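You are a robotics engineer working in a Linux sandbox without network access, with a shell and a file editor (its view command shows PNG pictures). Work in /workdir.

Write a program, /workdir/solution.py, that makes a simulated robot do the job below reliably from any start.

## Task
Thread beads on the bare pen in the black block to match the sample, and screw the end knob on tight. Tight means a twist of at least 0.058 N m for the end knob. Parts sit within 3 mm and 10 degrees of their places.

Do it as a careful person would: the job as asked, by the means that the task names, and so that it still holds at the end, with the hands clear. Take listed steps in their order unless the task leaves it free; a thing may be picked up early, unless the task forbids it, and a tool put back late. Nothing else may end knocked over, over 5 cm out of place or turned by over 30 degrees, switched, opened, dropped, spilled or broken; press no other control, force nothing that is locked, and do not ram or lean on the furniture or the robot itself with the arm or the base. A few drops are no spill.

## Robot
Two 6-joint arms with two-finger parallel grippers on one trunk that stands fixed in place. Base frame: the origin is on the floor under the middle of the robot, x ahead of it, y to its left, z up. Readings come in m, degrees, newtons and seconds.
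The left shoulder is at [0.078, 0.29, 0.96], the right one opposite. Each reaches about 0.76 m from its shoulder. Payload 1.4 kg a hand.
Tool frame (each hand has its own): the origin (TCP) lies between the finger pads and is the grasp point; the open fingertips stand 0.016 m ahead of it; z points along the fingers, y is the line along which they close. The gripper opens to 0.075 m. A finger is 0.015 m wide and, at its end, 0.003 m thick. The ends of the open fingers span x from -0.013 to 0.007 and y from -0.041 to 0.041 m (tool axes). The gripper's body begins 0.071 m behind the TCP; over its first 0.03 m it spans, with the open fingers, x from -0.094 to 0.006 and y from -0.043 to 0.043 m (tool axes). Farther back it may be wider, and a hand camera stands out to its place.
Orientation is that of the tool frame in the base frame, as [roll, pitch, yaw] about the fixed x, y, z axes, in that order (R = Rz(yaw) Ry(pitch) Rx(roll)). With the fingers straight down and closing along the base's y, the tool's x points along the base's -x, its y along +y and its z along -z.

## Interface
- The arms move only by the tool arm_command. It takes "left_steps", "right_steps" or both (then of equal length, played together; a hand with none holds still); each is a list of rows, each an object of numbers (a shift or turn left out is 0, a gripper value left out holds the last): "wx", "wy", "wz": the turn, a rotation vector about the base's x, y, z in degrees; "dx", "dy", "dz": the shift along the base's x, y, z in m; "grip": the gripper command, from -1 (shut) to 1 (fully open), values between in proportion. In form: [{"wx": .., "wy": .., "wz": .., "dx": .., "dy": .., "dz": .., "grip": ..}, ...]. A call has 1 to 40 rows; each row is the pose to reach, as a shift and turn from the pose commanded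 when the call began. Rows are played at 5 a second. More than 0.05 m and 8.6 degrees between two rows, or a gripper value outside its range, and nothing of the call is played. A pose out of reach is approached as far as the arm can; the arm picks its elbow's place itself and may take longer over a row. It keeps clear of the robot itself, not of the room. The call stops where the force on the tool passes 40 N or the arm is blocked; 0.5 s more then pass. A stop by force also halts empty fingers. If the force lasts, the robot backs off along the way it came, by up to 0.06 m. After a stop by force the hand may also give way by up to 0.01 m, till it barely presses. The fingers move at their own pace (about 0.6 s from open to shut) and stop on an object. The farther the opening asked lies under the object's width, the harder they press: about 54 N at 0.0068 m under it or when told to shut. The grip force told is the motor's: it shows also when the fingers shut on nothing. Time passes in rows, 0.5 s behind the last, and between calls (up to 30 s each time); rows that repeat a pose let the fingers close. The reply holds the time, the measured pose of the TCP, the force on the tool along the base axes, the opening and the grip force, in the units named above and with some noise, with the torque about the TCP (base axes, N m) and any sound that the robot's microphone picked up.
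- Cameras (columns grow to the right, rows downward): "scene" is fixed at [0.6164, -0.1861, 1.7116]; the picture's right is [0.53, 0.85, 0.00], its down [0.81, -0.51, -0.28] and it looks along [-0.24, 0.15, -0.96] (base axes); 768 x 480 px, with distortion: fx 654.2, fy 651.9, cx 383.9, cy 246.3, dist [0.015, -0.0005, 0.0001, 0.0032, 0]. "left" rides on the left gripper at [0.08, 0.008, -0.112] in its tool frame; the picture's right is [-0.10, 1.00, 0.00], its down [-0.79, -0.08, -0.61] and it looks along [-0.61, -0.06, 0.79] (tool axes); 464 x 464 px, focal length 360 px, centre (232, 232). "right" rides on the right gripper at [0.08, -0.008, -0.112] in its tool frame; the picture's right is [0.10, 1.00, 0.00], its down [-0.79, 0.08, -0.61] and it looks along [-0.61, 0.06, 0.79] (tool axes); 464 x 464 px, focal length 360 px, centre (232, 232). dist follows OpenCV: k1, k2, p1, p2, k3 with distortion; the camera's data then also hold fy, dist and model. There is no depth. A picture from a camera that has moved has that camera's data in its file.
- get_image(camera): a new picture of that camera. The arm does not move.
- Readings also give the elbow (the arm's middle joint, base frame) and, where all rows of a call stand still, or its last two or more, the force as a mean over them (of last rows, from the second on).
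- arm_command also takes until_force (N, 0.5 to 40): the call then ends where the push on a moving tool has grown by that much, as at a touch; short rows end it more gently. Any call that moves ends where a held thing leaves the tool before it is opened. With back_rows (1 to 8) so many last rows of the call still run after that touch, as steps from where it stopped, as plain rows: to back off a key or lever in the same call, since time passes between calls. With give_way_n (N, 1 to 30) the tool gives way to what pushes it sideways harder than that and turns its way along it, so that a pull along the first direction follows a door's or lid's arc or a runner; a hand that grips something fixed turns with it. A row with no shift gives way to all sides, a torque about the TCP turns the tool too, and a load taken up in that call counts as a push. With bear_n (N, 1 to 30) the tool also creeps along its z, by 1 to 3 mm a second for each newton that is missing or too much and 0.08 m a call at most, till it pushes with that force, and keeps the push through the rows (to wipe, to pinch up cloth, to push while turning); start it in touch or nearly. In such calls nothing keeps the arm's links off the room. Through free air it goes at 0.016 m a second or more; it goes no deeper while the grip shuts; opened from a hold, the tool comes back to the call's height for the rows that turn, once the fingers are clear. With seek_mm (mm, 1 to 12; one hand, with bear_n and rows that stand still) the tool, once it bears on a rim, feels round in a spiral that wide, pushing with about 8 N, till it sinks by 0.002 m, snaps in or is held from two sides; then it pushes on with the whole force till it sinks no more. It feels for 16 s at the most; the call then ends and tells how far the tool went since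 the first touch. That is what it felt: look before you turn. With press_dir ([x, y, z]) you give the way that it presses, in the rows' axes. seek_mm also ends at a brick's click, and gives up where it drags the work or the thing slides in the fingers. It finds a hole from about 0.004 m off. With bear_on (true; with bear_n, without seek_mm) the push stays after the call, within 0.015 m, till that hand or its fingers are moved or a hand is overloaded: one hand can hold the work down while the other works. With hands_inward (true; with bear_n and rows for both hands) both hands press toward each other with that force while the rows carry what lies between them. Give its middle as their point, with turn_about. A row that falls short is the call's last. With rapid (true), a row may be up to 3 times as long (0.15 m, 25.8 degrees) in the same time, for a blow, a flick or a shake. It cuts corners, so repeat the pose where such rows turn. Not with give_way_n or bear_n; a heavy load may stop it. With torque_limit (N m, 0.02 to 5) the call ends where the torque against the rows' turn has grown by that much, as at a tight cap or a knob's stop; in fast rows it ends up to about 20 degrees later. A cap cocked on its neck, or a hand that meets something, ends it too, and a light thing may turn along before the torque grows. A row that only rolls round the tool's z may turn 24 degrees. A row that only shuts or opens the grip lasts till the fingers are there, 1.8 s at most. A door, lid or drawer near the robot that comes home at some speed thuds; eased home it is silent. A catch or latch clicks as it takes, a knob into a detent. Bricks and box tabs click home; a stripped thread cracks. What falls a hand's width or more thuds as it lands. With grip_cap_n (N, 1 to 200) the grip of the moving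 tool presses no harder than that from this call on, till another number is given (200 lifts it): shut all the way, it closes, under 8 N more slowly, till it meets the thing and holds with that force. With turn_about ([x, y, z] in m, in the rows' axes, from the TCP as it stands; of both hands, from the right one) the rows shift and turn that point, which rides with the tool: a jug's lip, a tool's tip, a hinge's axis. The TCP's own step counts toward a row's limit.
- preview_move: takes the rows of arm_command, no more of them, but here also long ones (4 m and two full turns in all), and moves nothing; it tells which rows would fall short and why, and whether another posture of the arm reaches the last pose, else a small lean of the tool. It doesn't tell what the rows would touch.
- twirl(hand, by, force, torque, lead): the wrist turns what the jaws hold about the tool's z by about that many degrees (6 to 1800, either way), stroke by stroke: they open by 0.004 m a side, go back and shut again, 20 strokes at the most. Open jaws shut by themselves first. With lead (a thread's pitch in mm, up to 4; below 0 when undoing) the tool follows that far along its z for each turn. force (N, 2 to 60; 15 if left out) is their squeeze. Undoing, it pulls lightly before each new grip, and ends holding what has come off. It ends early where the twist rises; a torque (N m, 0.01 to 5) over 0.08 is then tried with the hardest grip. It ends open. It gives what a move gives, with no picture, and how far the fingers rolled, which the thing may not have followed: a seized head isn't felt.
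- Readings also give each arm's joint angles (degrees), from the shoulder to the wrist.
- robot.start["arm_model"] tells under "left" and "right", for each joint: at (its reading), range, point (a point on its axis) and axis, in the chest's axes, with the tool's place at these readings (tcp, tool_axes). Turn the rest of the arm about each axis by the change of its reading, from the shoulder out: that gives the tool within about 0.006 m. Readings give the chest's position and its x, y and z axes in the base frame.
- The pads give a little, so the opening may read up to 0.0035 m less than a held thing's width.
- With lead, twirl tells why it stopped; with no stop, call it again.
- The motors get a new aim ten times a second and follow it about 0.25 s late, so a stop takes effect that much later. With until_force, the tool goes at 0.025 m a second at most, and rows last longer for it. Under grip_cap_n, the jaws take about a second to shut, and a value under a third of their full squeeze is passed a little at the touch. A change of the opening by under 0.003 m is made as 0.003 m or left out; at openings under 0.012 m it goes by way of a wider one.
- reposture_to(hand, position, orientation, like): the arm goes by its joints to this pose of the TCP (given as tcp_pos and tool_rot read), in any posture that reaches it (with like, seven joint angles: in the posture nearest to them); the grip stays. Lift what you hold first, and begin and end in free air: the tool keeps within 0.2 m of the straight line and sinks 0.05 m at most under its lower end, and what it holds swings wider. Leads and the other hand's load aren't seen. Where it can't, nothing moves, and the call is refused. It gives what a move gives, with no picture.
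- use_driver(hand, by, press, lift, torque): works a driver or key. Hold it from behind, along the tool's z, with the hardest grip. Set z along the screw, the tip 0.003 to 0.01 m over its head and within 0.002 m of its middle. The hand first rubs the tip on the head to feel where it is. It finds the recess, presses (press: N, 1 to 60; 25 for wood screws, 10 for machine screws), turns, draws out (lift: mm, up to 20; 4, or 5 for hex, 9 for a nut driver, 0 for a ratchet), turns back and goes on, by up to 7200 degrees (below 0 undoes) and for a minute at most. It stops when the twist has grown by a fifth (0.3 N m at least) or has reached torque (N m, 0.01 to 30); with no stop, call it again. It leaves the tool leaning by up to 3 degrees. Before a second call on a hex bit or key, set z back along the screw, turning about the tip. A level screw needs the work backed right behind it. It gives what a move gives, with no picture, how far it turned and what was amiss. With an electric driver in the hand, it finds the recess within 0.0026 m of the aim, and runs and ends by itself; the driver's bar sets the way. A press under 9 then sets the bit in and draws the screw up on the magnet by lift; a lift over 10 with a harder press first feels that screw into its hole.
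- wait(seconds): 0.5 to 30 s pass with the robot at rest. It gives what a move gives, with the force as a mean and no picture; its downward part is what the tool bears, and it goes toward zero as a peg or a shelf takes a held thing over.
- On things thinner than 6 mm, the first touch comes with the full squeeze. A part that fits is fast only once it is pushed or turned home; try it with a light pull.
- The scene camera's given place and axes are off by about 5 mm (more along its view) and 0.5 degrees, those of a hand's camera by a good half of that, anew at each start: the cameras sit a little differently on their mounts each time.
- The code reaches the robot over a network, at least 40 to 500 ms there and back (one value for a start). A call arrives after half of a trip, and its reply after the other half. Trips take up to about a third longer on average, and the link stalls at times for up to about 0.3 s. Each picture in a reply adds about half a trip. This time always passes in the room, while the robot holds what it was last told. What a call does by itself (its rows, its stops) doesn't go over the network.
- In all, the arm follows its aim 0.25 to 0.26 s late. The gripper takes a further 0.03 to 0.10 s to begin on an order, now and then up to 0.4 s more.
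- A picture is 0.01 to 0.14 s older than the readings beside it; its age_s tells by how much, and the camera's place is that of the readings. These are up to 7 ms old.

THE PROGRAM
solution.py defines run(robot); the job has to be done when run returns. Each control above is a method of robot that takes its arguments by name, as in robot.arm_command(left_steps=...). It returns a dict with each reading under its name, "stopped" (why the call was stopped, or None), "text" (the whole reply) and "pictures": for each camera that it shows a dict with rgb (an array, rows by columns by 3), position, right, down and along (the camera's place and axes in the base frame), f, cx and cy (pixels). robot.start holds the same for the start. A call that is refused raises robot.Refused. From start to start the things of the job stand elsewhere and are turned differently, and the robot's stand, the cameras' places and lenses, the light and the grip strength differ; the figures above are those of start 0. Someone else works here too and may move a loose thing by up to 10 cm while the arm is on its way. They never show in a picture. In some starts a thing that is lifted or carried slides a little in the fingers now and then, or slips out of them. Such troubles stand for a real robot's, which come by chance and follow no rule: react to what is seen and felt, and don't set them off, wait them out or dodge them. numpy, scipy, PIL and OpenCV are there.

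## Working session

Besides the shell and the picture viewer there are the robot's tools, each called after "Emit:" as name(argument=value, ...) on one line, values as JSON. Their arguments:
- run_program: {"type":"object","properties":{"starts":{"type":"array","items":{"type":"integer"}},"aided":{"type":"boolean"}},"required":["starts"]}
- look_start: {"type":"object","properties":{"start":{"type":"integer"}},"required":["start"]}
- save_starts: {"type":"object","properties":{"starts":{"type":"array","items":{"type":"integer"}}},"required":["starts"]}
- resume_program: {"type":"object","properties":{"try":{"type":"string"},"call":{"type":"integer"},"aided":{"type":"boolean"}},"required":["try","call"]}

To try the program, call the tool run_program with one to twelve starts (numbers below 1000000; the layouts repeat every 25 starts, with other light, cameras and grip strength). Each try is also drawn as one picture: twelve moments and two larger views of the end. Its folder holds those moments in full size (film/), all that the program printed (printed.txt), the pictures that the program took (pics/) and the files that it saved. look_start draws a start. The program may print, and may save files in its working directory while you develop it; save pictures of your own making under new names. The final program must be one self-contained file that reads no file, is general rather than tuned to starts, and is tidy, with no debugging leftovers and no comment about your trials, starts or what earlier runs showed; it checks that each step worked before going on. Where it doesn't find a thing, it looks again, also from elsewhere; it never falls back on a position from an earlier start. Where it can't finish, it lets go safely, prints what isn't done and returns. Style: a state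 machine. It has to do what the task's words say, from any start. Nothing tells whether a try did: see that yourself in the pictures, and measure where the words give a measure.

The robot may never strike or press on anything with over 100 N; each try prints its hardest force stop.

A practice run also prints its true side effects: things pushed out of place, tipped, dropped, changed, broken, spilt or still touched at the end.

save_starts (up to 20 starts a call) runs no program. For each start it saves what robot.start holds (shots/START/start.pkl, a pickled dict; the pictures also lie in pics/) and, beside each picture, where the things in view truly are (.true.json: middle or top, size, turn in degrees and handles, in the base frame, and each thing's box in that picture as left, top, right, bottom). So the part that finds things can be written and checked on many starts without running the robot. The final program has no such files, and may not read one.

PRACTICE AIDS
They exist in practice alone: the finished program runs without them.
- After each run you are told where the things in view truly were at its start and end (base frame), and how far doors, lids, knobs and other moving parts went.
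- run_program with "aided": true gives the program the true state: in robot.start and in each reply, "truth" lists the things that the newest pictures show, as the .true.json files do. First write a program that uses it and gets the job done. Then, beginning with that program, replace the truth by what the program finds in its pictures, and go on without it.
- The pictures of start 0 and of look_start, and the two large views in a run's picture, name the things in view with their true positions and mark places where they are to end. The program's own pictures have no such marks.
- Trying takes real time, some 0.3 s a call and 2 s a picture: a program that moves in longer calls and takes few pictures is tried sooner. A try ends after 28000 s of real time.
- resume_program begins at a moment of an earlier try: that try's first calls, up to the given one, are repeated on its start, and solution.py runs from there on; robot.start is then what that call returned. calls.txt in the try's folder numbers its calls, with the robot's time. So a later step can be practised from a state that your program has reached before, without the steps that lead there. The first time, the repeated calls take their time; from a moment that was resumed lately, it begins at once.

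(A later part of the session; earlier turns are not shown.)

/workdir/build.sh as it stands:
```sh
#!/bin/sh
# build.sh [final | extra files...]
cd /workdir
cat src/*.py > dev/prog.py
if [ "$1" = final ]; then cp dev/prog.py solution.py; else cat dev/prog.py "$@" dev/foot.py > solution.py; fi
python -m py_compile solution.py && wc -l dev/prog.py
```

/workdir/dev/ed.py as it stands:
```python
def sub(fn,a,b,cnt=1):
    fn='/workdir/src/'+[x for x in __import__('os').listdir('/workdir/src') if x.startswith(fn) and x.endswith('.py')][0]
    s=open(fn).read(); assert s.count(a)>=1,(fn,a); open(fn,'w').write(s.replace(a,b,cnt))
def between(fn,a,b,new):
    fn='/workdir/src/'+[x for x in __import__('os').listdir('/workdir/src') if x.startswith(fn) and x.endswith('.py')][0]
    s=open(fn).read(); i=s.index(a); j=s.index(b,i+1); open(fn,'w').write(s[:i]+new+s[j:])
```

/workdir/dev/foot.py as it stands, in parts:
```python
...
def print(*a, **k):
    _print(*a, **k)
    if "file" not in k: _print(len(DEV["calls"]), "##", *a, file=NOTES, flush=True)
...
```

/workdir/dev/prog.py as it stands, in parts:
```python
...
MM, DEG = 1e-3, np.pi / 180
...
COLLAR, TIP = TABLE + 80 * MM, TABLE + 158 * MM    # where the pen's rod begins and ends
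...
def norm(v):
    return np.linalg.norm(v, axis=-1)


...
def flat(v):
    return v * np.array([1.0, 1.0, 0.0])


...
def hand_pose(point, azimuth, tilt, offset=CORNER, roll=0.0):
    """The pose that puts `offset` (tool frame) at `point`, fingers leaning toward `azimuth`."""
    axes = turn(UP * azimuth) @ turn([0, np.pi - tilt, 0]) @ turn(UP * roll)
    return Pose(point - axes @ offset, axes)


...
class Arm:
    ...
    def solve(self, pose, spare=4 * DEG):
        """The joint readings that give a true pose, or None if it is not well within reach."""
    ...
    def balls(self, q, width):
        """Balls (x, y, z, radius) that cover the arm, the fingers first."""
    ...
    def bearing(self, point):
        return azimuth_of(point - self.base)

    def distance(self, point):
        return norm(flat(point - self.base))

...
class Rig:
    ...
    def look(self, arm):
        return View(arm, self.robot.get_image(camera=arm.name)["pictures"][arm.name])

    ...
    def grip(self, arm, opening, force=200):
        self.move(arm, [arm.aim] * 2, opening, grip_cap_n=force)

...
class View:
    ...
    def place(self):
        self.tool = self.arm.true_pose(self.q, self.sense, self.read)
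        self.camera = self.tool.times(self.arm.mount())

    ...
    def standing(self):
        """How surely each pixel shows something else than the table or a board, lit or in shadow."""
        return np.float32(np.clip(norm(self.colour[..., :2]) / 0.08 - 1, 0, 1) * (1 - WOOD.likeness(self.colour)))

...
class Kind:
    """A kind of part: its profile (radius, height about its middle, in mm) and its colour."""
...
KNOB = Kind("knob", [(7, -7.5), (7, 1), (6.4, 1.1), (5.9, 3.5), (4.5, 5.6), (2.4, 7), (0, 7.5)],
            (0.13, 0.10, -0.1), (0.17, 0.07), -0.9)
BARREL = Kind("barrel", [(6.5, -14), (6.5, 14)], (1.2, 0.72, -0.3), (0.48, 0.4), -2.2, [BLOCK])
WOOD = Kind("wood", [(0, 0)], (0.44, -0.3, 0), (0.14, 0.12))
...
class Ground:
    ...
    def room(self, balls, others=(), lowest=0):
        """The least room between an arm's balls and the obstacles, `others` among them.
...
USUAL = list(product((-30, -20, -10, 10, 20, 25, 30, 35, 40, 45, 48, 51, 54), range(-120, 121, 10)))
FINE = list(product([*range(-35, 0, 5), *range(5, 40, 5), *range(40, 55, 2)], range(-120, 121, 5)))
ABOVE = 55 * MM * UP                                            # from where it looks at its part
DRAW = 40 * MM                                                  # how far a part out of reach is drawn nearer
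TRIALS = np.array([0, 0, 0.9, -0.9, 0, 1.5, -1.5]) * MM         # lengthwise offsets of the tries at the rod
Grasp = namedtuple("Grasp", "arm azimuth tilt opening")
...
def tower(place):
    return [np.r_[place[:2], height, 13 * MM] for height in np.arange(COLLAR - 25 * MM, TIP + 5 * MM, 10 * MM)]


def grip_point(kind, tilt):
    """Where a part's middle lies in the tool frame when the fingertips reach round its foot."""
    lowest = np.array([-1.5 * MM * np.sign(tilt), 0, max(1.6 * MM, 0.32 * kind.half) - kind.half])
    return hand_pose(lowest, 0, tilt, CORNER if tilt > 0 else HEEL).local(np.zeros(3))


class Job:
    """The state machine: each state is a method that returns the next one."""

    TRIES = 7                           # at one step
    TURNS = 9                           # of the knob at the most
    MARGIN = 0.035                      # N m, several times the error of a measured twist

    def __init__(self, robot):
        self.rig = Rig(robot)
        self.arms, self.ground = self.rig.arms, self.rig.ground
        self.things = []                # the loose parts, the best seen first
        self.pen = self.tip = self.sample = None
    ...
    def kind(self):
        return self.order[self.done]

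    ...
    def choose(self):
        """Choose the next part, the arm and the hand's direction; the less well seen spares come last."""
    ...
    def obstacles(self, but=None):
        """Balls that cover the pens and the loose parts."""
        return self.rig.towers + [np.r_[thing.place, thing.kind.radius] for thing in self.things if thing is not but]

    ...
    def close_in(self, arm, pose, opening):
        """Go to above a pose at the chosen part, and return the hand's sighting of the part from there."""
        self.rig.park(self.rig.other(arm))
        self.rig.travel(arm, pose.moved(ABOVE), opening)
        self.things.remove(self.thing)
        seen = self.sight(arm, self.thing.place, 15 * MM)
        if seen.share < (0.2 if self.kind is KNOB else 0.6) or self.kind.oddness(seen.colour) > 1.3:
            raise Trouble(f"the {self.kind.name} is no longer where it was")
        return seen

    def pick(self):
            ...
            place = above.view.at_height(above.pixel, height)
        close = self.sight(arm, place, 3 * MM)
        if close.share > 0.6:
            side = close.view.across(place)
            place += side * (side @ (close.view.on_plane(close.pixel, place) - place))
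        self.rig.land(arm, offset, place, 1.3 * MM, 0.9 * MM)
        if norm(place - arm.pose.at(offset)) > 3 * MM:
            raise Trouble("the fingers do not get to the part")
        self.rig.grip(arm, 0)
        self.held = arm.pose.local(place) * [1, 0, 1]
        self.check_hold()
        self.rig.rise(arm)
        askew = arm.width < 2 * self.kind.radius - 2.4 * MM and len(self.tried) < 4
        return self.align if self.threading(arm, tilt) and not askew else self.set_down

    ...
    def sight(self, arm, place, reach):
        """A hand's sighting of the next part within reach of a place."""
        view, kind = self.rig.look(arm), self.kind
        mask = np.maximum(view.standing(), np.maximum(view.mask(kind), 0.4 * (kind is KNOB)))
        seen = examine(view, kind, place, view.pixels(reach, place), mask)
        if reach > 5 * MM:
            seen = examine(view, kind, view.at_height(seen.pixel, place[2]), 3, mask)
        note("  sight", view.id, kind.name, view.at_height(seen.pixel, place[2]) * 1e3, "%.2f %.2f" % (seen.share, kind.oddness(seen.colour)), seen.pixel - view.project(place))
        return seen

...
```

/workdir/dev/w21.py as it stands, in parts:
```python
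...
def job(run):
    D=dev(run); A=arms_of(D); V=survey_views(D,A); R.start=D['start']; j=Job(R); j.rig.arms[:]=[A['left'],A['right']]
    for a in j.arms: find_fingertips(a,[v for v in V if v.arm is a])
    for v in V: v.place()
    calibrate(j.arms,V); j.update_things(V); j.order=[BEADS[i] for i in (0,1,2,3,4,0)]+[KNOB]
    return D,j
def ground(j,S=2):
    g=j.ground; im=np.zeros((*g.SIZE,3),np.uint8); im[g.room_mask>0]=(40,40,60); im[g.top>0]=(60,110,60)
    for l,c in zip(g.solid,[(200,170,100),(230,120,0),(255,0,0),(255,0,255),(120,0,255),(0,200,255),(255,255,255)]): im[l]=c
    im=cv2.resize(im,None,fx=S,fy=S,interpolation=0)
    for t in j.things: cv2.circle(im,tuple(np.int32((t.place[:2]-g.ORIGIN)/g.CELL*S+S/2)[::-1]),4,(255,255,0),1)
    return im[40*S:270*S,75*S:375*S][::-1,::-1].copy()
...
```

```bash
cd /workdir/dev; cat > e27.py <<'E'
from ed import *
sub('d','''BARREL = Kind(''','''DOME = Kind("dome", KNOB.profile[1:] / MM, KNOB.colour, KNOB.spread, KNOB.darkest)     # the knob's side mirrors the table
BARREL = Kind(''')
sub('g','''        view, kind = self.rig.look(arm), self.kind
        mask = np.maximum(view.standing(), np.maximum(view.mask(kind), 0.4 * (kind is KNOB)))
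''','''        view, kind = self.rig.look(arm), DOME if self.kind is KNOB else self.kind
        mask = np.maximum(view.standing(), view.mask(kind))
''')
sub('g','(0.2 if self.kind is KNOB else 0.6)','(0.4 if self.kind is KNOB else 0.6)')
sub('g','''        self.rig.grip(arm, 0)
        self.held = arm''','''        self.rig.grip(arm, 0, 6)                    # slowly, so that the part neither tips nor shoots out
        self.rig.grip(arm, 0)
        self.held = arm''')
E
python e27.py; cd ..; ./build.sh; cat dev/w69.py; cat dev/w21.py | head -40; cat dev/w67.py
```

```text
1677 dev/prog.py
from off import *
from multiprocessing import Pool
N=[]
prog.note=lambda *a: N.append(a)
def one(f):
    j=pickle.load(open(f,'rb')); 
    D=None
    j.ground.measure(); j.posts={arm: j.find_posts(arm, j.pen, TIP - 30 * MM) for arm in j.arms}; j.ways={}
    out=[f[5:-4]]
    for j.done in range(7):
        j.tried=[]; t=time.time()
        try:
            st=j.choose()
            if st==j.rake:
                j.rake_plan(); out.append('%s RAKE'%j.kind.name)
            else:
                g=j.grasp; th=j.thing; pose=hand_pose(th.place,g.azimuth,g.tilt,grip_point(th.kind,g.tilt))
                room=j.ground.room(g.arm.balls(g.arm.solve(pose,0),g.opening),j.obstacles(but=th),int(th.raised))
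                direct=j.threading(g.arm,g.tilt) is not None
                if room<5*MM or not direct or time.time()-t>4: out.append('%s %s sw %.0f t %.0f room %.1f%s %.1fs'%(j.kind.name,g.arm.name,(g.azimuth-g.arm.bearing(th.place))/DEG,g.tilt/DEG,room*1e3,'' if direct else ' PUT',time.time()-t))
            j.things.remove(j.thing)
        except Trouble as e: out.append('%s !%s'%(j.kind.name,e))
    return out
if __name__=='__main__':
    for r in Pool(2).imap(one,sorted(glob.glob('jobs/*.pkl'),key=lambda f:int(f[-7:-4])%25)): print(*r,sep=' | ')
from off import *
from w20 import survey_views
import sys
class R: Refused=Exception
def job(run):
    D=dev(run); A=arms_of(D); V=survey_views(D,A); R.start=D['start']; j=Job(R); j.rig.arms[:]=[A['left'],A['right']]
    for a in j.arms: find_fingertips(a,[v for v in V if v.arm is a])
    for v in V: v.place()
    calibrate(j.arms,V); j.update_things(V); j.order=[BEADS[i] for i in (0,1,2,3,4,0)]+[KNOB]
    return D,j
def ground(j,S=2):
    g=j.ground; im=np.zeros((*g.SIZE,3),np.uint8); im[g.room_mask>0]=(40,40,60); im[g.top>0]=(60,110,60)
    for l,c in zip(g.solid,[(200,170,100),(230,120,0),(255,0,0),(255,0,255),(120,0,255),(0,200,255),(255,255,255)]): im[l]=c
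    im=cv2.resize(im,None,fx=S,fy=S,interpolation=0)
    for t in j.things: cv2.circle(im,tuple(np.int32((t.place[:2]-g.ORIGIN)/g.CELL*S+S/2)[::-1]),4,(255,255,0),1)
    return im[40*S:270*S,75*S:375*S][::-1,::-1].copy()
if __name__=='__main__':
    ims=[]
    for run in sys.argv[1:]:
        D,j=job(run); ims.append(lab(ground(j),run))
        print(run,'spots',len(list(j.free_spots())),' '.join('%s(%.0f,%.0f)%s:%d'%(t.kind.name,*t.place[:2]*1e3,'*'*int(t.raised),len(list(j.grasps(t)))) for t in j.things))
    sheet(ims,3,'a.png')
from w21 import *
import os
from multiprocessing import Pool
def one(run):
    D,j=job(run); j.rig.robot=None
    g=j.ground
    out=[(int(g.distances[...,-1][g.index(t.place[None])][0]*1e3),t.kind.name) for t in j.things]
    pickle.dump(j,open(f'/workdir/dev/jobs/{run}.pkl','wb'))
    return run,int(run.split('start')[1])%25,sorted(out)[:2]
if __name__=='__main__':
    os.makedirs('jobs',exist_ok=True)
    runs=[d.split('/')[-1] for d in sorted(glob.glob('/workdir/runs/04[0-8]*')+glob.glob('/workdir/runs/03[5-9]*')) if os.path.exists(d+'/dev.pkl') and os.path.getsize(d+'/dev.pkl')>8e6]
    best={}
    for r in runs: best[int(r.split('start')[1])%25]=r
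    print(len(best),os.cpu_count())
    with Pool(4) as p:
        for x in p.imap(one,[best[k] for k in sorted(best)]): print(x)
```

```bash
cd /workdir/dev; cat > w74.py <<'E'
from w21 import *
D,j=job('050_start417'); 
th=[t for t in j.things if t.kind.name=='gold' and t.place[0]>0.6][0]; print(th.place*1e3,j.pen*1e3)
j.things=[t for t in j.things if t is th or t.kind.name in('knob','blue','yellow')]; j.done=5
print([(t.kind.name,t.place*1e3) for t in j.things])
def box(b,c,h):
    d=np.maximum(abs(b[:,:3]-c)-h,0); r=norm(d)-b[:,3]; return r.min(),r.argmin()
for arm in j.arms:
    print(arm.name,'dist',arm.distance(th.place))
    for tilt in (30,33,36,38,40,42,44,46,48,50):
        row=[]
        for sw in range(-60,61,10) if arm.name=='left' else range(-20,71,10):
            az=arm.bearing(th.place)+sw*DEG; pose=hand_pose(th.place,az,tilt*DEG,grip_point(th.kind,tilt*DEG)); q=arm.solve(pose,-4*DEG)
            if q is None: row.append('      -     '); continue
            b=arm.balls(q,24.8*MM); r,i=box(b,flat(j.pen)+[0,0,.764],np.array([.035,.035,.024]))
            row.append('%2.0f/%4.0f/%4.0f'%(q[2]/DEG,r*1e3,j.ground.room(b,j.obstacles(but=th))*1e3))
        print(tilt,*row)
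cv2.imwrite('a.png',ground(j,4)[200:700,350:950,::-1])
E
python w74.py
```

```text
[640.86  50.98 744.  ] [557.97  57.42 802.  ]
[('blue', array([568.95, -63.69, 755.  ])), ('yellow', array([604.57, 186.99, 757.  ])), ('gold', array([640.86,  50.98, 744.  ])), ('knob', array([ 487.23, -193.47,  747.5 ]))]
left dist 0.6319328390422267
30       -            -            -            -            -            -            -            -            -            -            -            -            -     
33       -            -            -            -            -      19/   5/  -1 24/   6/  -5 20/   8/ -10       -            -            -            -            -     
36       -            -            -            -      34/   2/  -3 39/   2/  -5 41/   3/  -8 40/   4/ -15 34/   7/ -17       -            -            -            -     
38       -            -            -      32/   1/  -3 42/   0/  -4 47/   0/  -8 48/   1/ -11 47/   2/ -18 42/   5/ -21 32/   4/ -16       -            -            -     
40       -            -            -      40/  -1/  -4 48/  -1/  -5 52/  -1/ -10 54/  -1/ -14 52/   0/ -21 48/   3/ -23 40/   2/ -19 17/  -0/ -12       -            -     
42       -            -      31/  -1/  -5 46/  -2/  -5 53/  -3/  -6 57/  -3/ -13 59/  -3/ -17 57/  -2/ -25 53/   0/ -28 46/  -1/ -23 31/  -2/ -14       -            -     
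44       -            -      38/  -2/  -6 51/  -4/  -7 58/  -4/  -7 62/  -5/ -15 63/  -4/ -19 62/  -4/ -28 58/  -2/ -32 51/  -3/ -26 38/  -4/ -16       -            -     
46       -            -      43/  -4/  -8 55/  -6/  -8 62/  -6/  -8 66/  -6/ -17 67/  -6/ -20 66/  -6/ -32 62/  -4/ -37 55/  -5/ -29 44/  -6/ -18       -            -     
48       -      22/  -2/  -7 48/  -6/  -9 59/  -7/  -9 65/  -7/  -9 69/  -7/ -17 70/  -7/ -21 69/  -7/ -34 66/  -6/ -42 59/  -7/ -31 48/  -7/ -20 24/  -7/ -15       -     
50       -      31/  -3/  -8 52/  -7/ -11 62/  -9/ -11 69/  -9/ -11 72/  -9/ -19 73/  -9/ -22 72/  -9/ -35 69/  -8/ -45 63/  -9/ -32 52/  -9/ -23 32/  -9/ -16       -     
right dist 0.678521523981171
30       -            -            -            -            -            -            -            -            -            -     
33       -            -            -            -            -            -            -            -            -            -     
36       -            -            -            -            -            -            -            -            -            -     
38       -            -            -            -            -            -            -            -            -            -     
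40       -            -            -            -            -            -            -            -            -            -     
42       -            -            -            -            -            -            -            -            -            -     
44       -      20/  -4/ -16 26/  -5/ -10 20/  -5/  -7       -            -            -            -            -            -     
46 22/  -6/ -24 34/  -6/ -18 37/  -6/ -10 34/  -6/  -8 22/  -6/  -8       -            -            -            -            -     
48 34/  -7/ -25 42/  -7/ -19 44/  -7/ -10 42/  -7/  -9 34/  -7/  -9       -            -            -            -            -     
50 41/  -9/ -25 47/  -9/ -22 49/  -9/ -11 47/  -9/ -11 41/  -9/ -11 25/  -8/  -9       -            -            -            -     
```

View /workdir/dev/a.png

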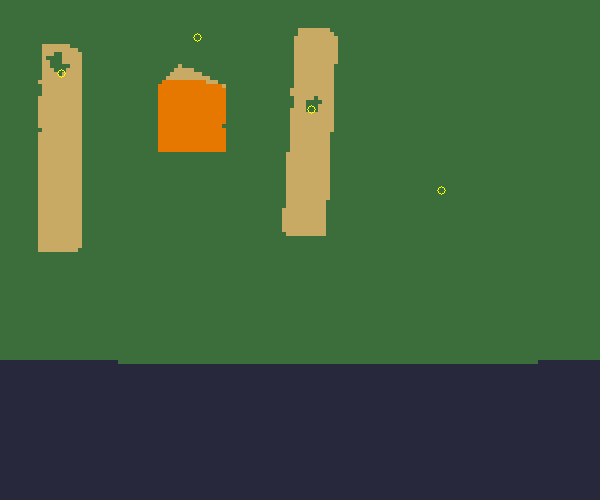

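```bash
cd /workdir/dev; cat > e28.py <<'E'
from ed import *
sub('g','''*range(5, 40, 5), *range(40, 55, 2)]''','''*range(5, 35, 5), *range(32, 55, 2)]''')
sub('g','''    return [np.r_[place[:2], height, 13 * MM] for height in np.arange(COLLAR - 25 * MM, TIP + 5 * MM, 10 * MM)]''',
'''    """Balls that cover a pen, which may lean a little in its socket."""
    heights = np.arange(COLLAR - 25 * MM, TIP + 5 * MM, 10 * MM)
    return [np.r_[place[:2], height, np.interp(height - COLLAR, [0, 25 * MM], [9 * MM, 13 * MM])] for height in heights]''')
sub('g','''    TRIES = 7                           # at one step''','''    TRIES = 9                           # at one step''')
sub('g','''TRIALS = np.array([0, 0, 0.9, -0.9, 0, 1.5, -1.5]) * MM         # lengthwise''','''TRIALS = np.array([0, 0, 0.9, -0.9, 0, 1.5, -1.5, 0, 0]) * MM   # lengthwise''')
E
python e28.py; cd ..; ./build.sh; cd dev; python w74.py | sed -n 4,10p; cat > w75.py <<'E'
from w21 import *
for run in sys.argv[1:]:
    D,j=job(run)
    th=[t for t in j.things if t.kind.name=='gold' and t.place[0]>0.6][0]
    j.things=[t for t in j.things if t is th or t.kind.name in('knob','blue','yellow')]; j.done=5; j.tried=[]
    for k in range(6):
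        j.choose(); g=j.grasp; print(g.arm.name,round((g.azimuth-g.arm.bearing(th.place))/DEG),round(g.tilt/DEG),round(g.opening*1e3),end=' | ')
    print()
E
python w75.py 050_start417 048_start317 | grep -v chose | cut -c1-200
```

```text
1679 dev/prog.py
30       -            -            -            -            -            -            -            -            -            -            -            -            -     
33       -            -            -            -            -      19/   5/   0 24/   6/  -5 20/   8/ -10       -            -            -            -            -     
36       -            -            -            -      34/   2/  -2 39/   2/  -4 41/   3/  -8 40/   4/ -15 34/   7/ -17       -            -            -            -     
38       -            -            -      32/   1/  -3 42/   0/  -3 47/   0/  -6 48/   1/ -11 47/   2/ -18 42/   5/ -21 32/   4/ -16       -            -            -     
40       -            -            -      40/  -1/  -4 48/  -1/  -4 52/  -1/  -8 54/  -1/ -14 52/   0/ -21 48/   3/ -23 40/   2/ -19 17/  -0/ -12       -            -     
42       -            -      31/  -1/  -5 46/  -2/  -5 53/  -3/  -5 57/  -3/ -10 59/  -3/ -17 57/  -2/ -25 53/   0/ -28 46/  -1/ -23 31/  -2/ -14       -            -     
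44       -            -      38/  -2/  -6 51/  -4/  -7 58/  -4/  -7 62/  -5/ -12 63/  -4/ -19 62/  -4/ -28 58/  -2/ -32 51/  -3/ -26 38/  -4/ -16       -            -     Traceback (most recent call last):
  File "/workdir/dev/w75.py", line 7, in <module>
    j.choose(); g=j.grasp; print(g.arm.name,round((g.azimuth-g.arm.bearing(th.place))/DEG),round(g.tilt/DEG),round(g.opening*1e3),end=' | ')
    ~~~~~~~~^^
  File "/workdir/dev/prog.py", line 1270, in choose
    note("  chose", self.thing.place * 1e3, self.grasp.arm.name, (self.grasp.azimuth - self.grasp.arm.bearing(self.thing.place)) / DEG, self.grasp.tilt / DEG, self.grasp.opening * 1e3)
    ^^^^
NameError: name 'note' is not defined. Did you mean: 'None'?
```

```bash
cd /workdir/dev; sed -i '1a prog.note=lambda *a: None' w75.py; python w75.py 050_start417 048_start317 | cut -c1-200; python w69.py 2>&1 | cut -c1-200 | head -30
```

```text
left -30 38 35 | left -30 38 35 | left -30 38 35 | left -30 38 35 | right 35 54 25 | left -30 38 35 | 
left -30 38 35 | left -30 38 35 | left -30 38 35 | left -30 38 35 | right 35 54 25 | left -30 38 35 | 
039_start125
045_start201
048_start327
039_start128
045_start204
045_start205
045_start206
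045_start232
043_start133 | teal right sw 10 t -30 room 10.2 PUT 0.4s
045_start209 | pink left sw -20 t 40 room 3.7 0.2s
048_start335 | gold right sw 0 t 42 room 2.5 1.4s | gold RAKE
045_start211
048_start312 | gold right sw 0 t -30 room 16.6 PUT 0.4s
039_start138
045_start239
048_start315 | gold right sw 0 t -20 room 10.9 PUT 0.4s
048_start316
048_start317 | gold left sw -30 t 38 room -3.0 0.9s
048_start318
048_start319
043_start145
043_start146
048_start322
048_start323 | purple left sw -80 t 25 room -0.6 2.4s
048_start324
```

Emit:
run_program(starts=[442,445,425,427,428,431,433,434,436,438,440,441], aided=true)

```text
start 442: the program ran to its end; ended at 2940 s after 1123 calls; force stops 0; side effects: none; picture: runs/051_start442/film.png
truly, at the start (base frame, m): gold spacer bead middle [0.494, 0.131, 0.744], turned -143.0 degrees; purple round bead middle [0.62, 0.134, 0.747], turned -54.0 degrees; white faceted bead middle [0.448, 0.077, 0.745], turned -22.0 degrees; pink melon bead middle [0.469, 0.274, 0.748], turned 37.0 degrees; teal round bead middle [0.522, -0.098, 0.747], turned 75.0 degrees; gold spacer bead middle [0.645, 0.054, 0.744], turned 49.0 degrees; end knob middle [0.491, -0.191, 0.748], turned -168.0 degrees; bare pen middle [0.561, 0.06, 0.822], turned -90.0 degrees; pin board middle [0.529, 0.19, 0.747], turned -90.0 degrees; pin board middle [0.547, -0.06, 0.747], turned -93.0 degrees; pen block middle [0.561, 0.06, 0.764], turned -90.0 degrees; blue faceted bead middle [0.573, -0.061, 0.755], turned -93.0 degrees; yellow round bead middle [0.607, 0.19, 0.757], turned -90.0 degrees
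truly, at the end (base frame, m): gold spacer bead middle [0.561, 0.061, 0.824], turned 144.0 degrees; purple round bead middle [0.561, 0.061, 0.835], turned -61.0 degrees; white faceted bead middle [0.561, 0.061, 0.847], turned -67.0 degrees; pink melon bead middle [0.561, 0.061, 0.86], turned -37.0 degrees; teal round bead middle [0.561, 0.061, 0.876], turned 33.0 degrees; gold spacer bead middle [0.561, 0.061, 0.887], turned 31.0 degrees; end knob middle [0.561, 0.06, 0.898], turned 98.0 degrees
sample: gold, purple, white, pink, teal, gold, knob
the gold is on the rod
the purple is on the rod
the white is on the rod
the pink is on the rod
the teal is on the rod
pick: the fingers do not get to the part
pick: the fingers do not get to the part
pick: the left arm stopped: it fell short
pick: the fingers do not get to the part
pick: the fingers do not get to the part
pick: the fingers do not hold the gold
the gold is on the rod
the knob is on the rod
the knob's twist is 0.037 N m
the knob's twist is 0.041 N m
the knob's twist is 0.061 N m
the knob's twist is 0.078 N m
the knob's twist is 0.075 N m
done: the beads match the sample and the knob is tight
calls 1123 views 169 real 1582 cpu 50 rss 317 (-1, -1) (-1, -1)

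start 445: the program ran to its end; ended at 2151 s after 952 calls; force stops 0; side effects: none; picture: runs/051_start445/film.png
truly, at the start (base frame, m): gold spacer bead middle [0.431, -0.081, 0.754], turned -118.0 degrees; purple round bead middle [0.281, 0.049, 0.747], turned 118.0 degrees; white faceted bead middle [0.404, -0.017, 0.745], turned 146.0 degrees; pink melon bead middle [0.285, -0.046, 0.748], turned -10.0 degrees; teal round bead middle [0.327, -0.165, 0.747], turned 99.0 degrees; gold spacer bead middle [0.389, 0.052, 0.744], turned 127.0 degrees; end knob middle [0.534, 0.085, 0.748], turned 165.0 degrees; sliding lid middle [0.416, 0.462, 0.749], turned 0.0 degrees; bare pen middle [0.461, 0.06, 0.822], turned -90.0 degrees; pin board middle [0.508, -0.116, 0.747], turned -107.0 degrees; blue faceted bead middle [0.532, -0.124, 0.755], turned -107.0 degrees; sample stand middle [0.431, 0.29, 0.823], turned -59.0 degrees; pen block middle [0.461, 0.06, 0.764], turned -90.0 degrees; wooden bead case middle [0.476, 0.68, 0.761], turned -90.0 degrees; pin board middle [0.429, 0.19, 0.747], turned -90.0 degrees; yellow round bead middle [0.507, 0.19, 0.757], turned -90.0 degrees
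truly, at the end (base frame, m): gold spacer bead middle [0.466, 0.061, 0.824], turned -131.0 degrees; purple round bead middle [0.466, 0.061, 0.835], turned 124.0 degrees; white faceted bead middle [0.466, 0.06, 0.847], turned 131.0 degrees; pink melon bead middle [0.466, 0.06, 0.86], turned -16.0 degrees; teal round bead middle [0.466, 0.06, 0.876], turned 96.0 degrees; gold spacer bead middle [0.467, 0.06, 0.887], turned 104.0 degrees; end knob middle [0.467, 0.061, 0.898], turned 49.0 degrees
sample: gold, purple, white, pink, teal, gold, knob
the gold is on the rod
the purple is on the rod
the white is on the rod
the pink is on the rod
align: the teal did not go onto the rod
the teal is on the rod
the gold is on the rod
the knob is on the rod
the knob's twist is 0.030 N m
the knob's twist is 0.059 N m
the knob's twist is 0.063 N m
the knob's twist is 0.059 N m
the knob's twist is 0.075 N m
the knob's twist is 0.087 N m
done: the beads match the sample and the knob is tight
calls 952 views 110 real 1261 cpu 32 rss 311 (-1, -1) (-1, -1)

start 425: the program ran to its end; ended at 2588 s after 1019 calls; force stops 0; side effects: none; picture: runs/051_start425/film.png
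truly, at the start (base frame, m): gold spacer bead middle [0.407, 0.001, 0.744], turned -122.0 degrees; purple round bead middle [0.354, 0.098, 0.747], turned -84.0 degrees; white faceted bead middle [0.394, 0.229, 0.745], turned 21.0 degrees; pink melon bead middle [0.329, -0.196, 0.748], turned -31.0 degrees; teal round bead middle [0.395, 0.051, 0.747], turned 114.0 degrees; gold spacer bead middle [0.665, 0.108, 0.744], turned -4.0 degrees; end knob middle [0.352, -0.078, 0.748], turned -58.0 degrees; sample stand middle [0.487, 0.229, 0.823], turned -75.0 degrees; pin board middle [0.479, 0.14, 0.747], turned -90.0 degrees; pin board middle [0.479, -0.12, 0.747], turned -90.0 degrees; bare pen middle [0.511, 0.01, 0.822], turned -90.0 degrees; yellow round bead middle [0.557, 0.14, 0.757], turned -90.0 degrees; sliding lid middle [0.466, 0.412, 0.749], turned 0.0 degrees; blue faceted bead middle [0.505, -0.12, 0.755], turned -90.0 degrees; pen block middle [0.511, 0.01, 0.764], turned -90.0 degrees
truly, at the end (base frame, m): gold spacer bead middle [0.519, 0.012, 0.824], turned -149.0 degrees; purple round bead middle [0.519, 0.012, 0.835], turned -88.0 degrees; white faceted bead middle [0.519, 0.012, 0.847], turned -38.0 degrees; pink melon bead middle [0.519, 0.012, 0.86], turned -41.0 degrees; teal round bead middle [0.519, 0.011, 0.876], turned 77.0 degrees; gold spacer bead middle [0.519, 0.012, 0.887], turned -60.0 degrees; end knob middle [0.519, 0.012, 0.898], turned -161.0 degrees
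sample: gold, purple, white, pink, teal, gold, knob
the gold is on the rod
the purple is on the rod
the white is on the rod
the pink is on the rod
the teal is on the rod
the gold is on the rod
the knob is on the rod
the knob's twist is 0.024 N m
the knob's twist is 0.033 N m
the knob's twist is 0.043 N m
the knob's twist is 0.059 N m
the knob's twist is 0.049 N m
the knob's twist is 0.066 N m
the knob's twist is 0.064 N m
the knob's twist is 0.066 N m
the knob's twist is 0.081 N m
done: the beads match the sample and the knob is tight
calls 1019 views 99 real 1576 cpu 29 rss 312 (-1, -1) (-1, -1)

start 427: the program ran to its end; ended at 2219 s after 946 calls; force stops 0; side effects: none; picture: runs/051_start427/film.png
truly, at the start (base frame, m): gold spacer bead middle [0.271, -0.001, 0.744], turned 160.0 degrees; purple round bead middle [0.276, 0.064, 0.747], turned 37.0 degrees; white faceted bead middle [0.346, -0.12, 0.745], turned 10.0 degrees; pink melon bead middle [0.291, -0.22, 0.748], turned 38.0 degrees; teal round bead middle [0.376, -0.075, 0.747], turned -141.0 degrees; gold spacer bead middle [0.603, -0.096, 0.744], turned -130.0 degrees; end knob middle [0.434, 0.038, 0.748], turned -144.0 degrees; bare pen middle [0.461, -0.04, 0.822], turned -90.0 degrees; pin board middle [0.429, -0.17, 0.747], turned -90.0 degrees; blue faceted bead middle [0.455, -0.17, 0.755], turned -90.0 degrees; pin board middle [0.429, 0.09, 0.747], turned -90.0 degrees; pen block middle [0.461, -0.04, 0.764], turned -90.0 degrees; yellow round bead middle [0.507, 0.09, 0.757], turned -90.0 degrees; sample stand middle [0.566, 0.192, 0.823], turned -55.0 degrees; sliding lid middle [0.416, 0.362, 0.749], turned 0.0 degrees
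truly, at the end (base frame, m): gold spacer bead middle [0.462, -0.039, 0.887], turned 142.0 degrees; purple round bead middle [0.462, -0.039, 0.835], turned 11.0 degrees; white faceted bead middle [0.462, -0.039, 0.847], turned -7.0 degrees; pink melon bead middle [0.463, -0.039, 0.86], turned 28.0 degrees; teal round bead middle [0.462, -0.039, 0.876], turned -171.0 degrees; gold spacer bead middle [0.462, -0.039, 0.824], turned -105.0 degrees; end knob middle [0.462, -0.039, 0.898], turned 82.0 degrees
sample: gold, purple, white, pink, teal, gold, knob
the gold is on the rod
the purple is on the rod
the white is on the rod
the pink is on the rod
the teal is on the rod
the gold is on the rod
the knob is on the rod
the knob's twist is 0.047 N m
the knob's twist is 0.054 N m
the knob's twist is 0.056 N m
the knob's twist is 0.060 N m
the knob's twist is 0.055 N m
the knob's twist is 0.068 N m
the knob's twist is 0.056 N m
the knob's twist is 0.077 N m
the knob's twist is 0.085 N m
done: the beads match the sample and the knob is tight
calls 946 views 99 real 1344 cpu 31 rss 310 (-1, -1) (-1, -1)

start 428: the program ran to its end; ended at 2002 s after 861 calls; force stops 0; side effects: none; picture: runs/051_start428/film.png
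truly, at the start (base frame, m): gold spacer bead middle [0.586, -0.136, 0.744], turned -146.0 degrees; purple round bead middle [0.538, 0.203, 0.747], turned 83.0 degrees; white faceted bead middle [0.439, -0.036, 0.745], turned 118.0 degrees; pink melon bead middle [0.443, 0.07, 0.748], turned 35.0 degrees; teal round bead middle [0.41, 0.029, 0.747], turned 28.0 degrees; gold spacer bead middle [0.489, -0.034, 0.744], turned 12.0 degrees; end knob middle [0.525, 0.027, 0.748], turned -166.0 degrees; pin board middle [0.416, 0.19, 0.747], turned -45.0 degrees; bare pen middle [0.531, 0.121, 0.822], turned -45.0 degrees; pen block middle [0.531, 0.121, 0.764], turned -45.0 degrees; sample stand middle [0.475, 0.35, 0.823], turned -49.0 degrees; pin board middle [0.6, 0.006, 0.747], turned -45.0 degrees; blue faceted bead middle [0.619, 0.025, 0.755], turned -45.0 degrees
truly, at the end (base frame, m): gold spacer bead middle [0.532, 0.12, 0.887], turned 172.0 degrees; purple round bead middle [0.532, 0.12, 0.835], turned 27.0 degrees; white faceted bead middle [0.532, 0.12, 0.847], turned 112.0 degrees; pink melon bead middle [0.532, 0.12, 0.86], turned -5.0 degrees; teal round bead middle [0.532, 0.12, 0.876], turned -6.0 degrees; gold spacer bead middle [0.531, 0.12, 0.824], turned -15.0 degrees; end knob middle [0.532, 0.12, 0.898], turned 60.0 degrees
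sample: gold, purple, white, pink, teal, gold, knob
the gold is on the rod
the purple is on the rod
pick: the white is no longer where it was
the white is on the rod
the pink is on the rod
the teal is on the rod
the gold is on the rod
the knob is on the rod
the knob's twist is 0.001 N m
the knob's twist is 0.012 N m
the knob's twist is 0.079 N m
the knob's twist is 0.074 N m
done: the beads match the sample and the knob is tight
calls 861 views 116 real 1233 cpu 31 rss 308 (-1, -1) (-1, -1)

start 431: the program ran to its end; ended at 2624 s after 1072 calls; force stops 0; side effects: none; picture: runs/051_start431/film.png
truly, at the start (base frame, m): gold spacer bead middle [0.436, 0.107, 0.744], turned 61.0 degrees; purple round bead middle [0.338, 0.128, 0.747], turned 28.0 degrees; white faceted bead middle [0.359, 0.07, 0.745], turned 133.0 degrees; pink melon bead middle [0.411, -0.137, 0.748], turned 125.0 degrees; teal round bead middle [0.314, -0.113, 0.747], turned 179.0 degrees; gold spacer bead middle [0.544, -0.015, 0.744], turned -180.0 degrees; end knob middle [0.353, -0.007, 0.748], turned -10.0 degrees; pin board middle [0.479, 0.19, 0.747], turned -90.0 degrees; bare pen middle [0.511, 0.06, 0.822], turned -90.0 degrees; sample stand middle [0.525, 0.276, 0.823], turned -95.0 degrees; pen block middle [0.511, 0.06, 0.764], turned -90.0 degrees; pin board middle [0.479, -0.07, 0.747], turned -90.0 degrees; blue faceted bead middle [0.505, -0.07, 0.755], turned -90.0 degrees; yellow round bead middle [0.557, 0.19, 0.757], turned -90.0 degrees; sliding lid middle [0.466, 0.462, 0.749], turned 0.0 degrees
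truly, at the end (base frame, m): gold spacer bead middle [0.513, 0.059, 0.824], turned 67.0 degrees; purple round bead middle [0.513, 0.059, 0.835], turned 25.0 degrees; white faceted bead middle [0.513, 0.059, 0.847], turned 132.0 degrees; pink melon bead middle [0.513, 0.059, 0.86], turned 151.0 degrees; teal round bead middle [0.513, 0.059, 0.876], turned 173.0 degrees; gold spacer bead middle [0.513, 0.059, 0.887], turned 154.0 degrees; end knob middle [0.513, 0.06, 0.898], turned -73.0 degrees
sample: gold, purple, white, pink, teal, gold, knob
the gold is on the rod
the purple is on the rod
align: the part does not line up with the rod
the white is on the rod
the pink is on the rod
the teal is on the rod
the gold is on the rod
align: the knob did not go onto the rod
the knob is on the rod
the knob's twist is 0.011 N m
the knob's twist is 0.000 N m
the knob's twist is 0.023 N m
the knob's twist is 0.032 N m
the knob's twist is 0.065 N m
the knob's twist is 0.081 N m
the knob's twist is 0.076 N m
done: the beads match the sample and the knob is tight
calls 1072 views 133 real 1552 cpu 34 rss 311 (-1, -1) (-1, -1)

start 433: the program ran to its end; ended at 2209 s after 832 calls; force stops 0; side effects: none; picture: runs/051_start433/film.png
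truly, at the start (base frame, m): gold spacer bead middle [0.33, -0.266, 0.744], turned -60.0 degrees; purple round bead middle [0.361, -0.303, 0.747], turned 173.0 degrees; white faceted bead middle [0.262, -0.255, 0.745], turned -122.0 degrees; pink melon bead middle [0.336, -0.146, 0.748], turned 110.0 degrees; teal round bead middle [0.2, -0.429, 0.747], turned 66.0 degrees; gold spacer bead middle [0.412, -0.032, 0.744], turned -76.0 degrees; end knob middle [0.286, -0.177, 0.748], turned -48.0 degrees; blue faceted bead middle [0.343, -0.371, 0.755], turned -135.0 degrees; pin board middle [0.325, -0.353, 0.747], turned -135.0 degrees; bare pen middle [0.439, -0.284, 0.822], turned -135.0 degrees; pen block middle [0.439, -0.284, 0.764], turned -135.0 degrees; pin board middle [0.508, -0.169, 0.747], turned -135.0 degrees; yellow round bead middle [0.564, -0.224, 0.757], turned -135.0 degrees
truly, at the end (base frame, m): gold spacer bead middle [0.441, -0.284, 0.887], turned -29.0 degrees; purple round bead middle [0.441, -0.284, 0.835], turned -127.0 degrees; white faceted bead middle [0.441, -0.284, 0.847], turned 19.0 degrees; pink melon bead middle [0.441, -0.284, 0.86], turned 142.0 degrees; teal round bead middle [0.441, -0.284, 0.876], turned 172.0 degrees; gold spacer bead middle [0.441, -0.284, 0.824], turned -46.0 degrees; end knob middle [0.441, -0.284, 0.898], turned -133.0 degrees
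sample: gold, purple, white, pink, teal, gold, knob
the gold is on the rod
the purple is on the rod
the white is on the rod
the pink is on the rod
the teal is on the rod
the gold is on the rod
the knob is on the rod
the knob's twist is 0.005 N m
the knob's twist is 0.032 N m
the knob's twist is 0.044 N m
the knob's twist is 0.085 N m
the knob's twist is 0.066 N m
done: the beads match the sample and the knob is tight
calls 832 views 97 real 1273 cpu 29 rss 309 (-1, -1) (-1, -1)

start 434: the program ran to its end; ended at 2134 s after 912 calls; force stops 0; side effects: none; picture: runs/051_start434/film.png
truly, at the start (base frame, m): gold spacer bead middle [0.555, -0.183, 0.744], turned 132.0 degrees; purple round bead middle [0.454, 0.133, 0.747], turned 79.0 degrees; white faceted bead middle [0.39, -0.138, 0.745], turned -135.0 degrees; pink melon bead middle [0.666, 0.044, 0.748], turned 155.0 degrees; teal round bead middle [0.374, 0.138, 0.747], turned 167.0 degrees; gold spacer bead middle [0.497, 0.056, 0.744], turned -125.0 degrees; end knob middle [0.462, 0.075, 0.748], turned -123.0 degrees; bare pen middle [0.561, 0.06, 0.822], turned -90.0 degrees; pin board middle [0.529, 0.19, 0.747], turned -90.0 degrees; pen block middle [0.561, 0.06, 0.764], turned -90.0 degrees; sample stand middle [0.525, 0.319, 0.823], turned -71.0 degrees; pin board middle [0.529, -0.07, 0.747], turned -90.0 degrees; blue faceted bead middle [0.555, -0.07, 0.755], turned -90.0 degrees; yellow round bead middle [0.607, 0.19, 0.757], turned -90.0 degrees
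truly, at the end (base frame, m): gold spacer bead middle [0.562, 0.059, 0.887], turned 172.0 degrees; purple round bead middle [0.562, 0.059, 0.835], turned -3.0 degrees; white faceted bead middle [0.562, 0.059, 0.847], turned -161.0 degrees; pink melon bead middle [0.562, 0.059, 0.86], turned 117.0 degrees; teal round bead middle [0.562, 0.059, 0.876], turned 115.0 degrees; gold spacer bead middle [0.562, 0.059, 0.824], turned -171.0 degrees; end knob middle [0.562, 0.059, 0.898], turned 78.0 degrees
sample: gold, purple, white, pink, teal, gold, knob
the gold is on the rod
the purple is on the rod
the white is on the rod
the pink is on the rod
the teal is on the rod
align: the gold did not go onto the rod
the gold is on the rod
the knob is on the rod
the knob's twist is 0.010 N m
the knob's twist is 0.018 N m
the knob's twist is 0.003 N m
the knob's twist is 0.024 N m
the knob's twist is 0.059 N m
the knob's twist is 0.074 N m
the knob's twist is 0.071 N m
the knob's twist is 0.078 N m
done: the beads match the sample and the knob is tight
calls 912 views 94 real 1358 cpu 27 rss 310 (-1, -1) (-1, -1)

start 436: the program ran to its end; ended at 2957 s after 1133 calls; force stops 0; side effects: none; picture: runs/051_start436/film.png
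truly, at the start (base frame, m): gold spacer bead middle [0.682, -0.056, 0.744], turned 156.0 degrees; purple round bead middle [0.36, -0.141, 0.747], turned -87.0 degrees; white faceted bead middle [0.388, -0.069, 0.745], turned 74.0 degrees; pink melon bead middle [0.677, 0.057, 0.748], turned -72.0 degrees; teal round bead middle [0.49, -0.251, 0.747], turned 58.0 degrees; gold spacer bead middle [0.469, -0.056, 0.744], turned 72.0 degrees; end knob middle [0.44, 0.055, 0.748], turned 84.0 degrees; sliding lid middle [0.516, 0.412, 0.749], turned 0.0 degrees; pin board middle [0.529, -0.12, 0.747], turned -90.0 degrees; blue faceted bead middle [0.555, -0.12, 0.755], turned -90.0 degrees; bare pen middle [0.561, 0.01, 0.822], turned -90.0 degrees; pen block middle [0.561, 0.01, 0.764], turned -90.0 degrees; wooden bead case middle [0.576, 0.63, 0.761], turned -90.0 degrees
truly, at the end (base frame, m): gold spacer bead middle [0.564, 0.009, 0.887], turned 155.0 degrees; purple round bead middle [0.564, 0.01, 0.835], turned -44.0 degrees; white faceted bead middle [0.564, 0.01, 0.847], turned 85.0 degrees; pink melon bead middle [0.564, 0.009, 0.86], turned -128.0 degrees; teal round bead middle [0.564, 0.009, 0.876], turned 94.0 degrees; gold spacer bead middle [0.564, 0.01, 0.824], turned 94.0 degrees; end knob middle [0.564, 0.009, 0.898], turned -35.0 degrees
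sample: gold, purple, white, pink, teal, gold, knob
the gold is on the rod
pick: the purple is no longer where it was
the purple is on the rod
the white is on the rod
the pink is on the rod
the teal is on the rod
the gold is on the rod
the knob is on the rod
the knob's twist is 0.008 N m
the knob's twist is 0.024 N m
the knob's twist is 0.024 N m
the knob's twist is 0.043 N m
the knob's twist is 0.060 N m
the knob's twist is 0.055 N m
the knob's twist is 0.064 N m
the knob's twist is 0.075 N m
the knob's twist is 0.070 N m
done: the beads match the sample and the knob is tight
calls 1133 views 128 real 1736 cpu 32 rss 314 (-1, -1) (-1, -1)

start 438: the program ran to its end; ended at 1918 s after 810 calls; force stops 0; side effects: none; picture: runs/051_start438/film.png
truly, at the start (base frame, m): gold spacer bead middle [0.578, -0.009, 0.744], turned -93.0 degrees; purple round bead middle [0.381, -0.074, 0.747], turned 55.0 degrees; white faceted bead middle [0.43, -0.035, 0.745], turned 94.0 degrees; pink melon bead middle [0.623, -0.112, 0.748], turned 12.0 degrees; teal round bead middle [0.389, 0.025, 0.747], turned 72.0 degrees; gold spacer bead middle [0.461, 0.037, 0.744], turned 102.0 degrees; end knob middle [0.326, -0.06, 0.748], turned -46.0 degrees; pin board middle [0.479, 0.09, 0.747], turned -90.0 degrees; pin board middle [0.479, -0.17, 0.747], turned -90.0 degrees; bare pen middle [0.511, -0.04, 0.822], turned -90.0 degrees; blue faceted bead middle [0.505, -0.17, 0.755], turned -90.0 degrees; pen block middle [0.511, -0.04, 0.764], turned -90.0 degrees; yellow round bead middle [0.557, 0.09, 0.757], turned -90.0 degrees; sliding lid middle [0.466, 0.362, 0.749], turned 0.0 degrees; sample stand middle [0.64, 0.119, 0.823], turned -73.0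 degrees
truly, at the end (base frame, m): gold spacer bead middle [0.513, -0.04, 0.887], turned -84.0 degrees; purple round bead middle [0.513, -0.04, 0.835], turned 38.0 degrees; white faceted bead middle [0.513, -0.04, 0.847], turned 68.0 degrees; pink melon bead middle [0.513, -0.04, 0.86], turned 40.0 degrees; teal round bead middle [0.513, -0.04, 0.876], turned 39.0 degrees; gold spacer bead middle [0.512, -0.04, 0.824], turned 113.0 degrees; end knob middle [0.512, -0.04, 0.898], turned -161.0 degrees
sample: gold, purple, white, pink, teal, gold, knob
the gold is on the rod
the purple is on the rod
the white is on the rod
the pink is on the rod
the teal is on the rod
the gold is on the rod
the knob is on the rod
the knob's twist is 0.028 N m
the knob's twist is 0.041 N m
the knob's twist is 0.029 N m
the knob's twist is 0.070 N m
the knob's twist is 0.085 N m
done: the beads match the sample and the knob is tight
calls 810 views 97 real 1162 cpu 28 rss 308 (-1, -1) (-1, -1)

start 440: the program ran to its end; ended at 2065 s after 800 calls; force stops 0; side effects: none; picture: runs/051_start440/film.png
truly, at the start (base frame, m): gold spacer bead middle [0.222, -0.398, 0.744], turned 16.0 degrees; purple round bead middle [0.551, -0.291, 0.747], turned -154.0 degrees; white faceted bead middle [0.307, -0.207, 0.745], turned 103.0 degrees; pink melon bead middle [0.371, -0.24, 0.748], turned -25.0 degrees; teal round bead middle [0.386, -0.329, 0.747], turned -18.0 degrees; gold spacer bead middle [0.474, -0.375, 0.744], turned 161.0 degrees; end knob middle [0.513, -0.044, 0.748], turned 65.0 degrees; blue faceted bead middle [0.343, -0.371, 0.755], turned -135.0 degrees; pin board middle [0.325, -0.353, 0.747], turned -135.0 degrees; bare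 pen middle [0.439, -0.284, 0.822], turned -135.0 degrees; pen block middle [0.439, -0.284, 0.764], turned -135.0 degrees; yellow round bead middle [0.564, -0.224, 0.757], turned -135.0 degrees; pin board middle [0.508, -0.169, 0.747], turned -135.0 degrees
truly, at the end (base frame, m): gold spacer bead middle [0.444, -0.284, 0.887], turned 107.0 degrees; purple round bead middle [0.443, -0.283, 0.835], turned -107.0 degrees; white faceted bead middle [0.443, -0.284, 0.847], turned 116.0 degrees; pink melon bead middle [0.444, -0.284, 0.86], turned 25.0 degrees; teal round bead middle [0.444, -0.284, 0.876], turned 38.0 degrees; gold spacer bead middle [0.443, -0.283, 0.824], turned -140.0 degrees; end knob middle [0.445, -0.283, 0.898], turned 1.0 degrees
sample: gold, purple, white, pink, teal, gold, knob
the gold is on the rod
the purple is on the rod
the white is on the rod
the pink is on the rod
the teal is on the rod
the gold is on the rod
the knob is on the rod
the knob's twist is 0.050 N m
the knob's twist is 0.052 N m
the knob's twist is 0.048 N m
the knob's twist is 0.072 N m
the knob's twist is 0.082 N m
done: the beads match the sample and the knob is tight
calls 800 views 89 real 1253 cpu 27 rss 308 (-1, -1) (-1, -1)

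start 441: the program ran to its end; ended at 2250 s after 876 calls; force stops 0; side effects: none; picture: runs/051_start441/film.png
truly, at the start (base frame, m): gold spacer bead middle [0.341, -0.453, 0.744], turned 149.0 degrees; purple round bead middle [0.388, -0.083, 0.747], turned 160.0 degrees; white faceted bead middle [0.262, -0.203, 0.745], turned 21.0 degrees; pink melon bead middle [0.53, -0.315, 0.748], turned 20.0 degrees; teal round bead middle [0.474, -0.372, 0.747], turned 17.0 degrees; gold spacer bead middle [0.56, -0.061, 0.744], turned -46.0 degrees; end knob middle [0.378, -0.177, 0.748], turned -179.0 degrees; blue faceted bead middle [0.343, -0.371, 0.755], turned -135.0 degrees; bare pen middle [0.439, -0.284, 0.822], turned -135.0 degrees; pin board middle [0.324, -0.353, 0.747], turned -135.0 degrees; pen block middle [0.439, -0.284, 0.764], turned -135.0 degrees; pin board middle [0.508, -0.169, 0.747], turned -135.0 degrees; yellow round bead middle [0.564, -0.224, 0.757], turned -135.0 degrees; sample stand middle [0.635, -0.164, 0.823], turned -146.0 degrees
truly, at the end (base frame, m): gold spacer bead middle [0.442, -0.285, 0.887], turned -115.0 degrees; purple round bead middle [0.442, -0.284, 0.835], turned -170.0 degrees; white faceted bead middle [0.442, -0.284, 0.847], turned 6.0 degrees; pink melon bead middle [0.442, -0.284, 0.86], turned 72.0 degrees; teal round bead middle [0.442, -0.284, 0.876], turned 55.0 degrees; gold spacer bead middle [0.442, -0.284, 0.824], turned -8.0 degrees; end knob middle [0.442, -0.284, 0.898], turned 115.0 degrees
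sample: gold, purple, white, pink, teal, gold, knob
the gold is on the rod
the purple is on the rod
choose: no white is in view
the white is on the rod
the pink is on the rod
the teal is on the rod
the gold is on the rod
the knob is on the rod
the knob's twist is 0.042 N m
the knob's twist is 0.056 N m
the knob's twist is 0.053 N m
the knob's twist is 0.088 N m
the knob's twist is 0.067 N m
done: the beads match the sample and the knob is tight
calls 876 views 101 real 1322 cpu 30 rss 310 (-1, -1) (-1, -1)
```

```bash
cd /workdir/dev; cat w57.py; python w57.py 051 2>&1 | cut -c1-220 | head -30; python w57.py 050 2>&1 | cut -c1-220 | head -30
```

```text
from off import *
import re
for run in sys.argv[1:]:
  for f in sorted(glob.glob('/workdir/runs/%s_*/notes.txt' % run)):
    D = dev(f.split('/')[-2]); L = open(f).read(); m = re.search(r'(\d+) ## the knob is on the rod', L)
    if not m: continue
    c0 = int(m.group(1)); last = {}; rel = []
    for v in D['views']:
        T = {t['name']: t for t in v['truth'] or []}; last.update(T)
        if v['call'] > c0 and 'end knob' in T: rel.append((v['call'], T['end knob']['yaw'] - last['bare pen']['yaw'], 'bare pen' in T))
    over = (rel[0][1] - rel[-1][1] + 60) % 360 - 60
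    print(f.split('/')[-2], 'over %.0f' % over, rel[0][2], rel[-1][2], 'strokes', len(re.findall(r'\d stroke \d', L)), ' '.join(re.findall(r'(?:resists with|twist is) (\S+)', L)), 'block', last['pen block']['yaw'] - [t for t in things(D, 12) if t['name'] == 'pen block'][0]['yaw'])
051_start425 over 86 True True strokes 40 0.024 0.033 0.043 0.059 0.049 0.066 0.064 0.066 0.081 block -11.0
051_start427 over 134 True True strokes 41 0.047 0.054 0.056 0.060 0.055 0.068 0.056 0.077 0.085 block -2.0
051_start428 over 88 True True strokes 34 0.001 0.012 0.079 0.074 block -1.0
051_start431 over 68 True True strokes 36 0.011 0.000 0.023 0.032 0.065 0.081 0.076 block -3.0
051_start433 over 95 True True strokes 36 0.005 0.032 0.044 0.085 0.066 block -1.0
051_start434 over 118 True True strokes 36 0.010 0.018 0.003 0.024 0.059 0.074 0.071 0.078 block -1.0
051_start436 over 128 True True strokes 39 0.008 0.024 0.024 0.043 0.060 0.055 0.064 0.075 0.070 block -4.0
051_start438 over 109 True True strokes 36 0.028 0.041 0.029 0.070 0.085 block -1.0
051_start440 over 102 True True strokes 36 0.050 0.052 0.048 0.072 0.082 block -2.0
051_start441 over 112 True True strokes 37 0.042 0.056 0.053 0.088 0.067 block -2.0
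051_start442 over 73 True True strokes 36 0.037 0.041 0.061 0.078 0.075 block -1.0
051_start445 over 70 True True strokes 37 0.030 0.059 0.063 0.059 0.075 0.087 block -6.0
050_start401 over 86 True True strokes 36 0.048 0.036 0.061 0.079 0.074 block -2.0
050_start404 over 79 True True strokes 37 -0.001 0.040 0.055 0.053 0.073 0.063 0.088 block -1.0
050_start405 over 122 True True strokes 37 0.007 0.040 0.048 0.068 0.079 0.075 block -1.0
050_start407 over 116 True True strokes 41 0.012 0.018 0.033 0.044 0.048 0.051 0.060 0.067 0.069 0.069 0.074 block -2.0
050_start410 over 126 True True strokes 38 0.010 0.009 -0.005 0.013 0.009 0.038 0.053 0.057 0.074 0.071 0.080 block -4.0
050_start412 over 110 True True strokes 38 0.024 0.033 0.062 0.068 0.061 0.057 0.087 block -2.0
050_start414 over 77 True True strokes 36 0.020 0.009 0.034 0.038 0.062 0.070 0.082 block -1.0
050_start417 over 88 True True strokes 37 0.035 0.032 0.048 0.056 0.089 0.075 block -1.0
050_start422 over 123 True True strokes 40 0.016 0.027 0.042 0.056 0.051 0.066 0.065 0.073 0.069 block -2.0
050_start423 over 85 True True strokes 36 0.042 0.060 0.057 0.082 0.091 block -3.0
050_start424 over 112 True True strokes 37 0.002 0.036 0.025 0.050 0.058 0.078 0.078 block -1.0
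```

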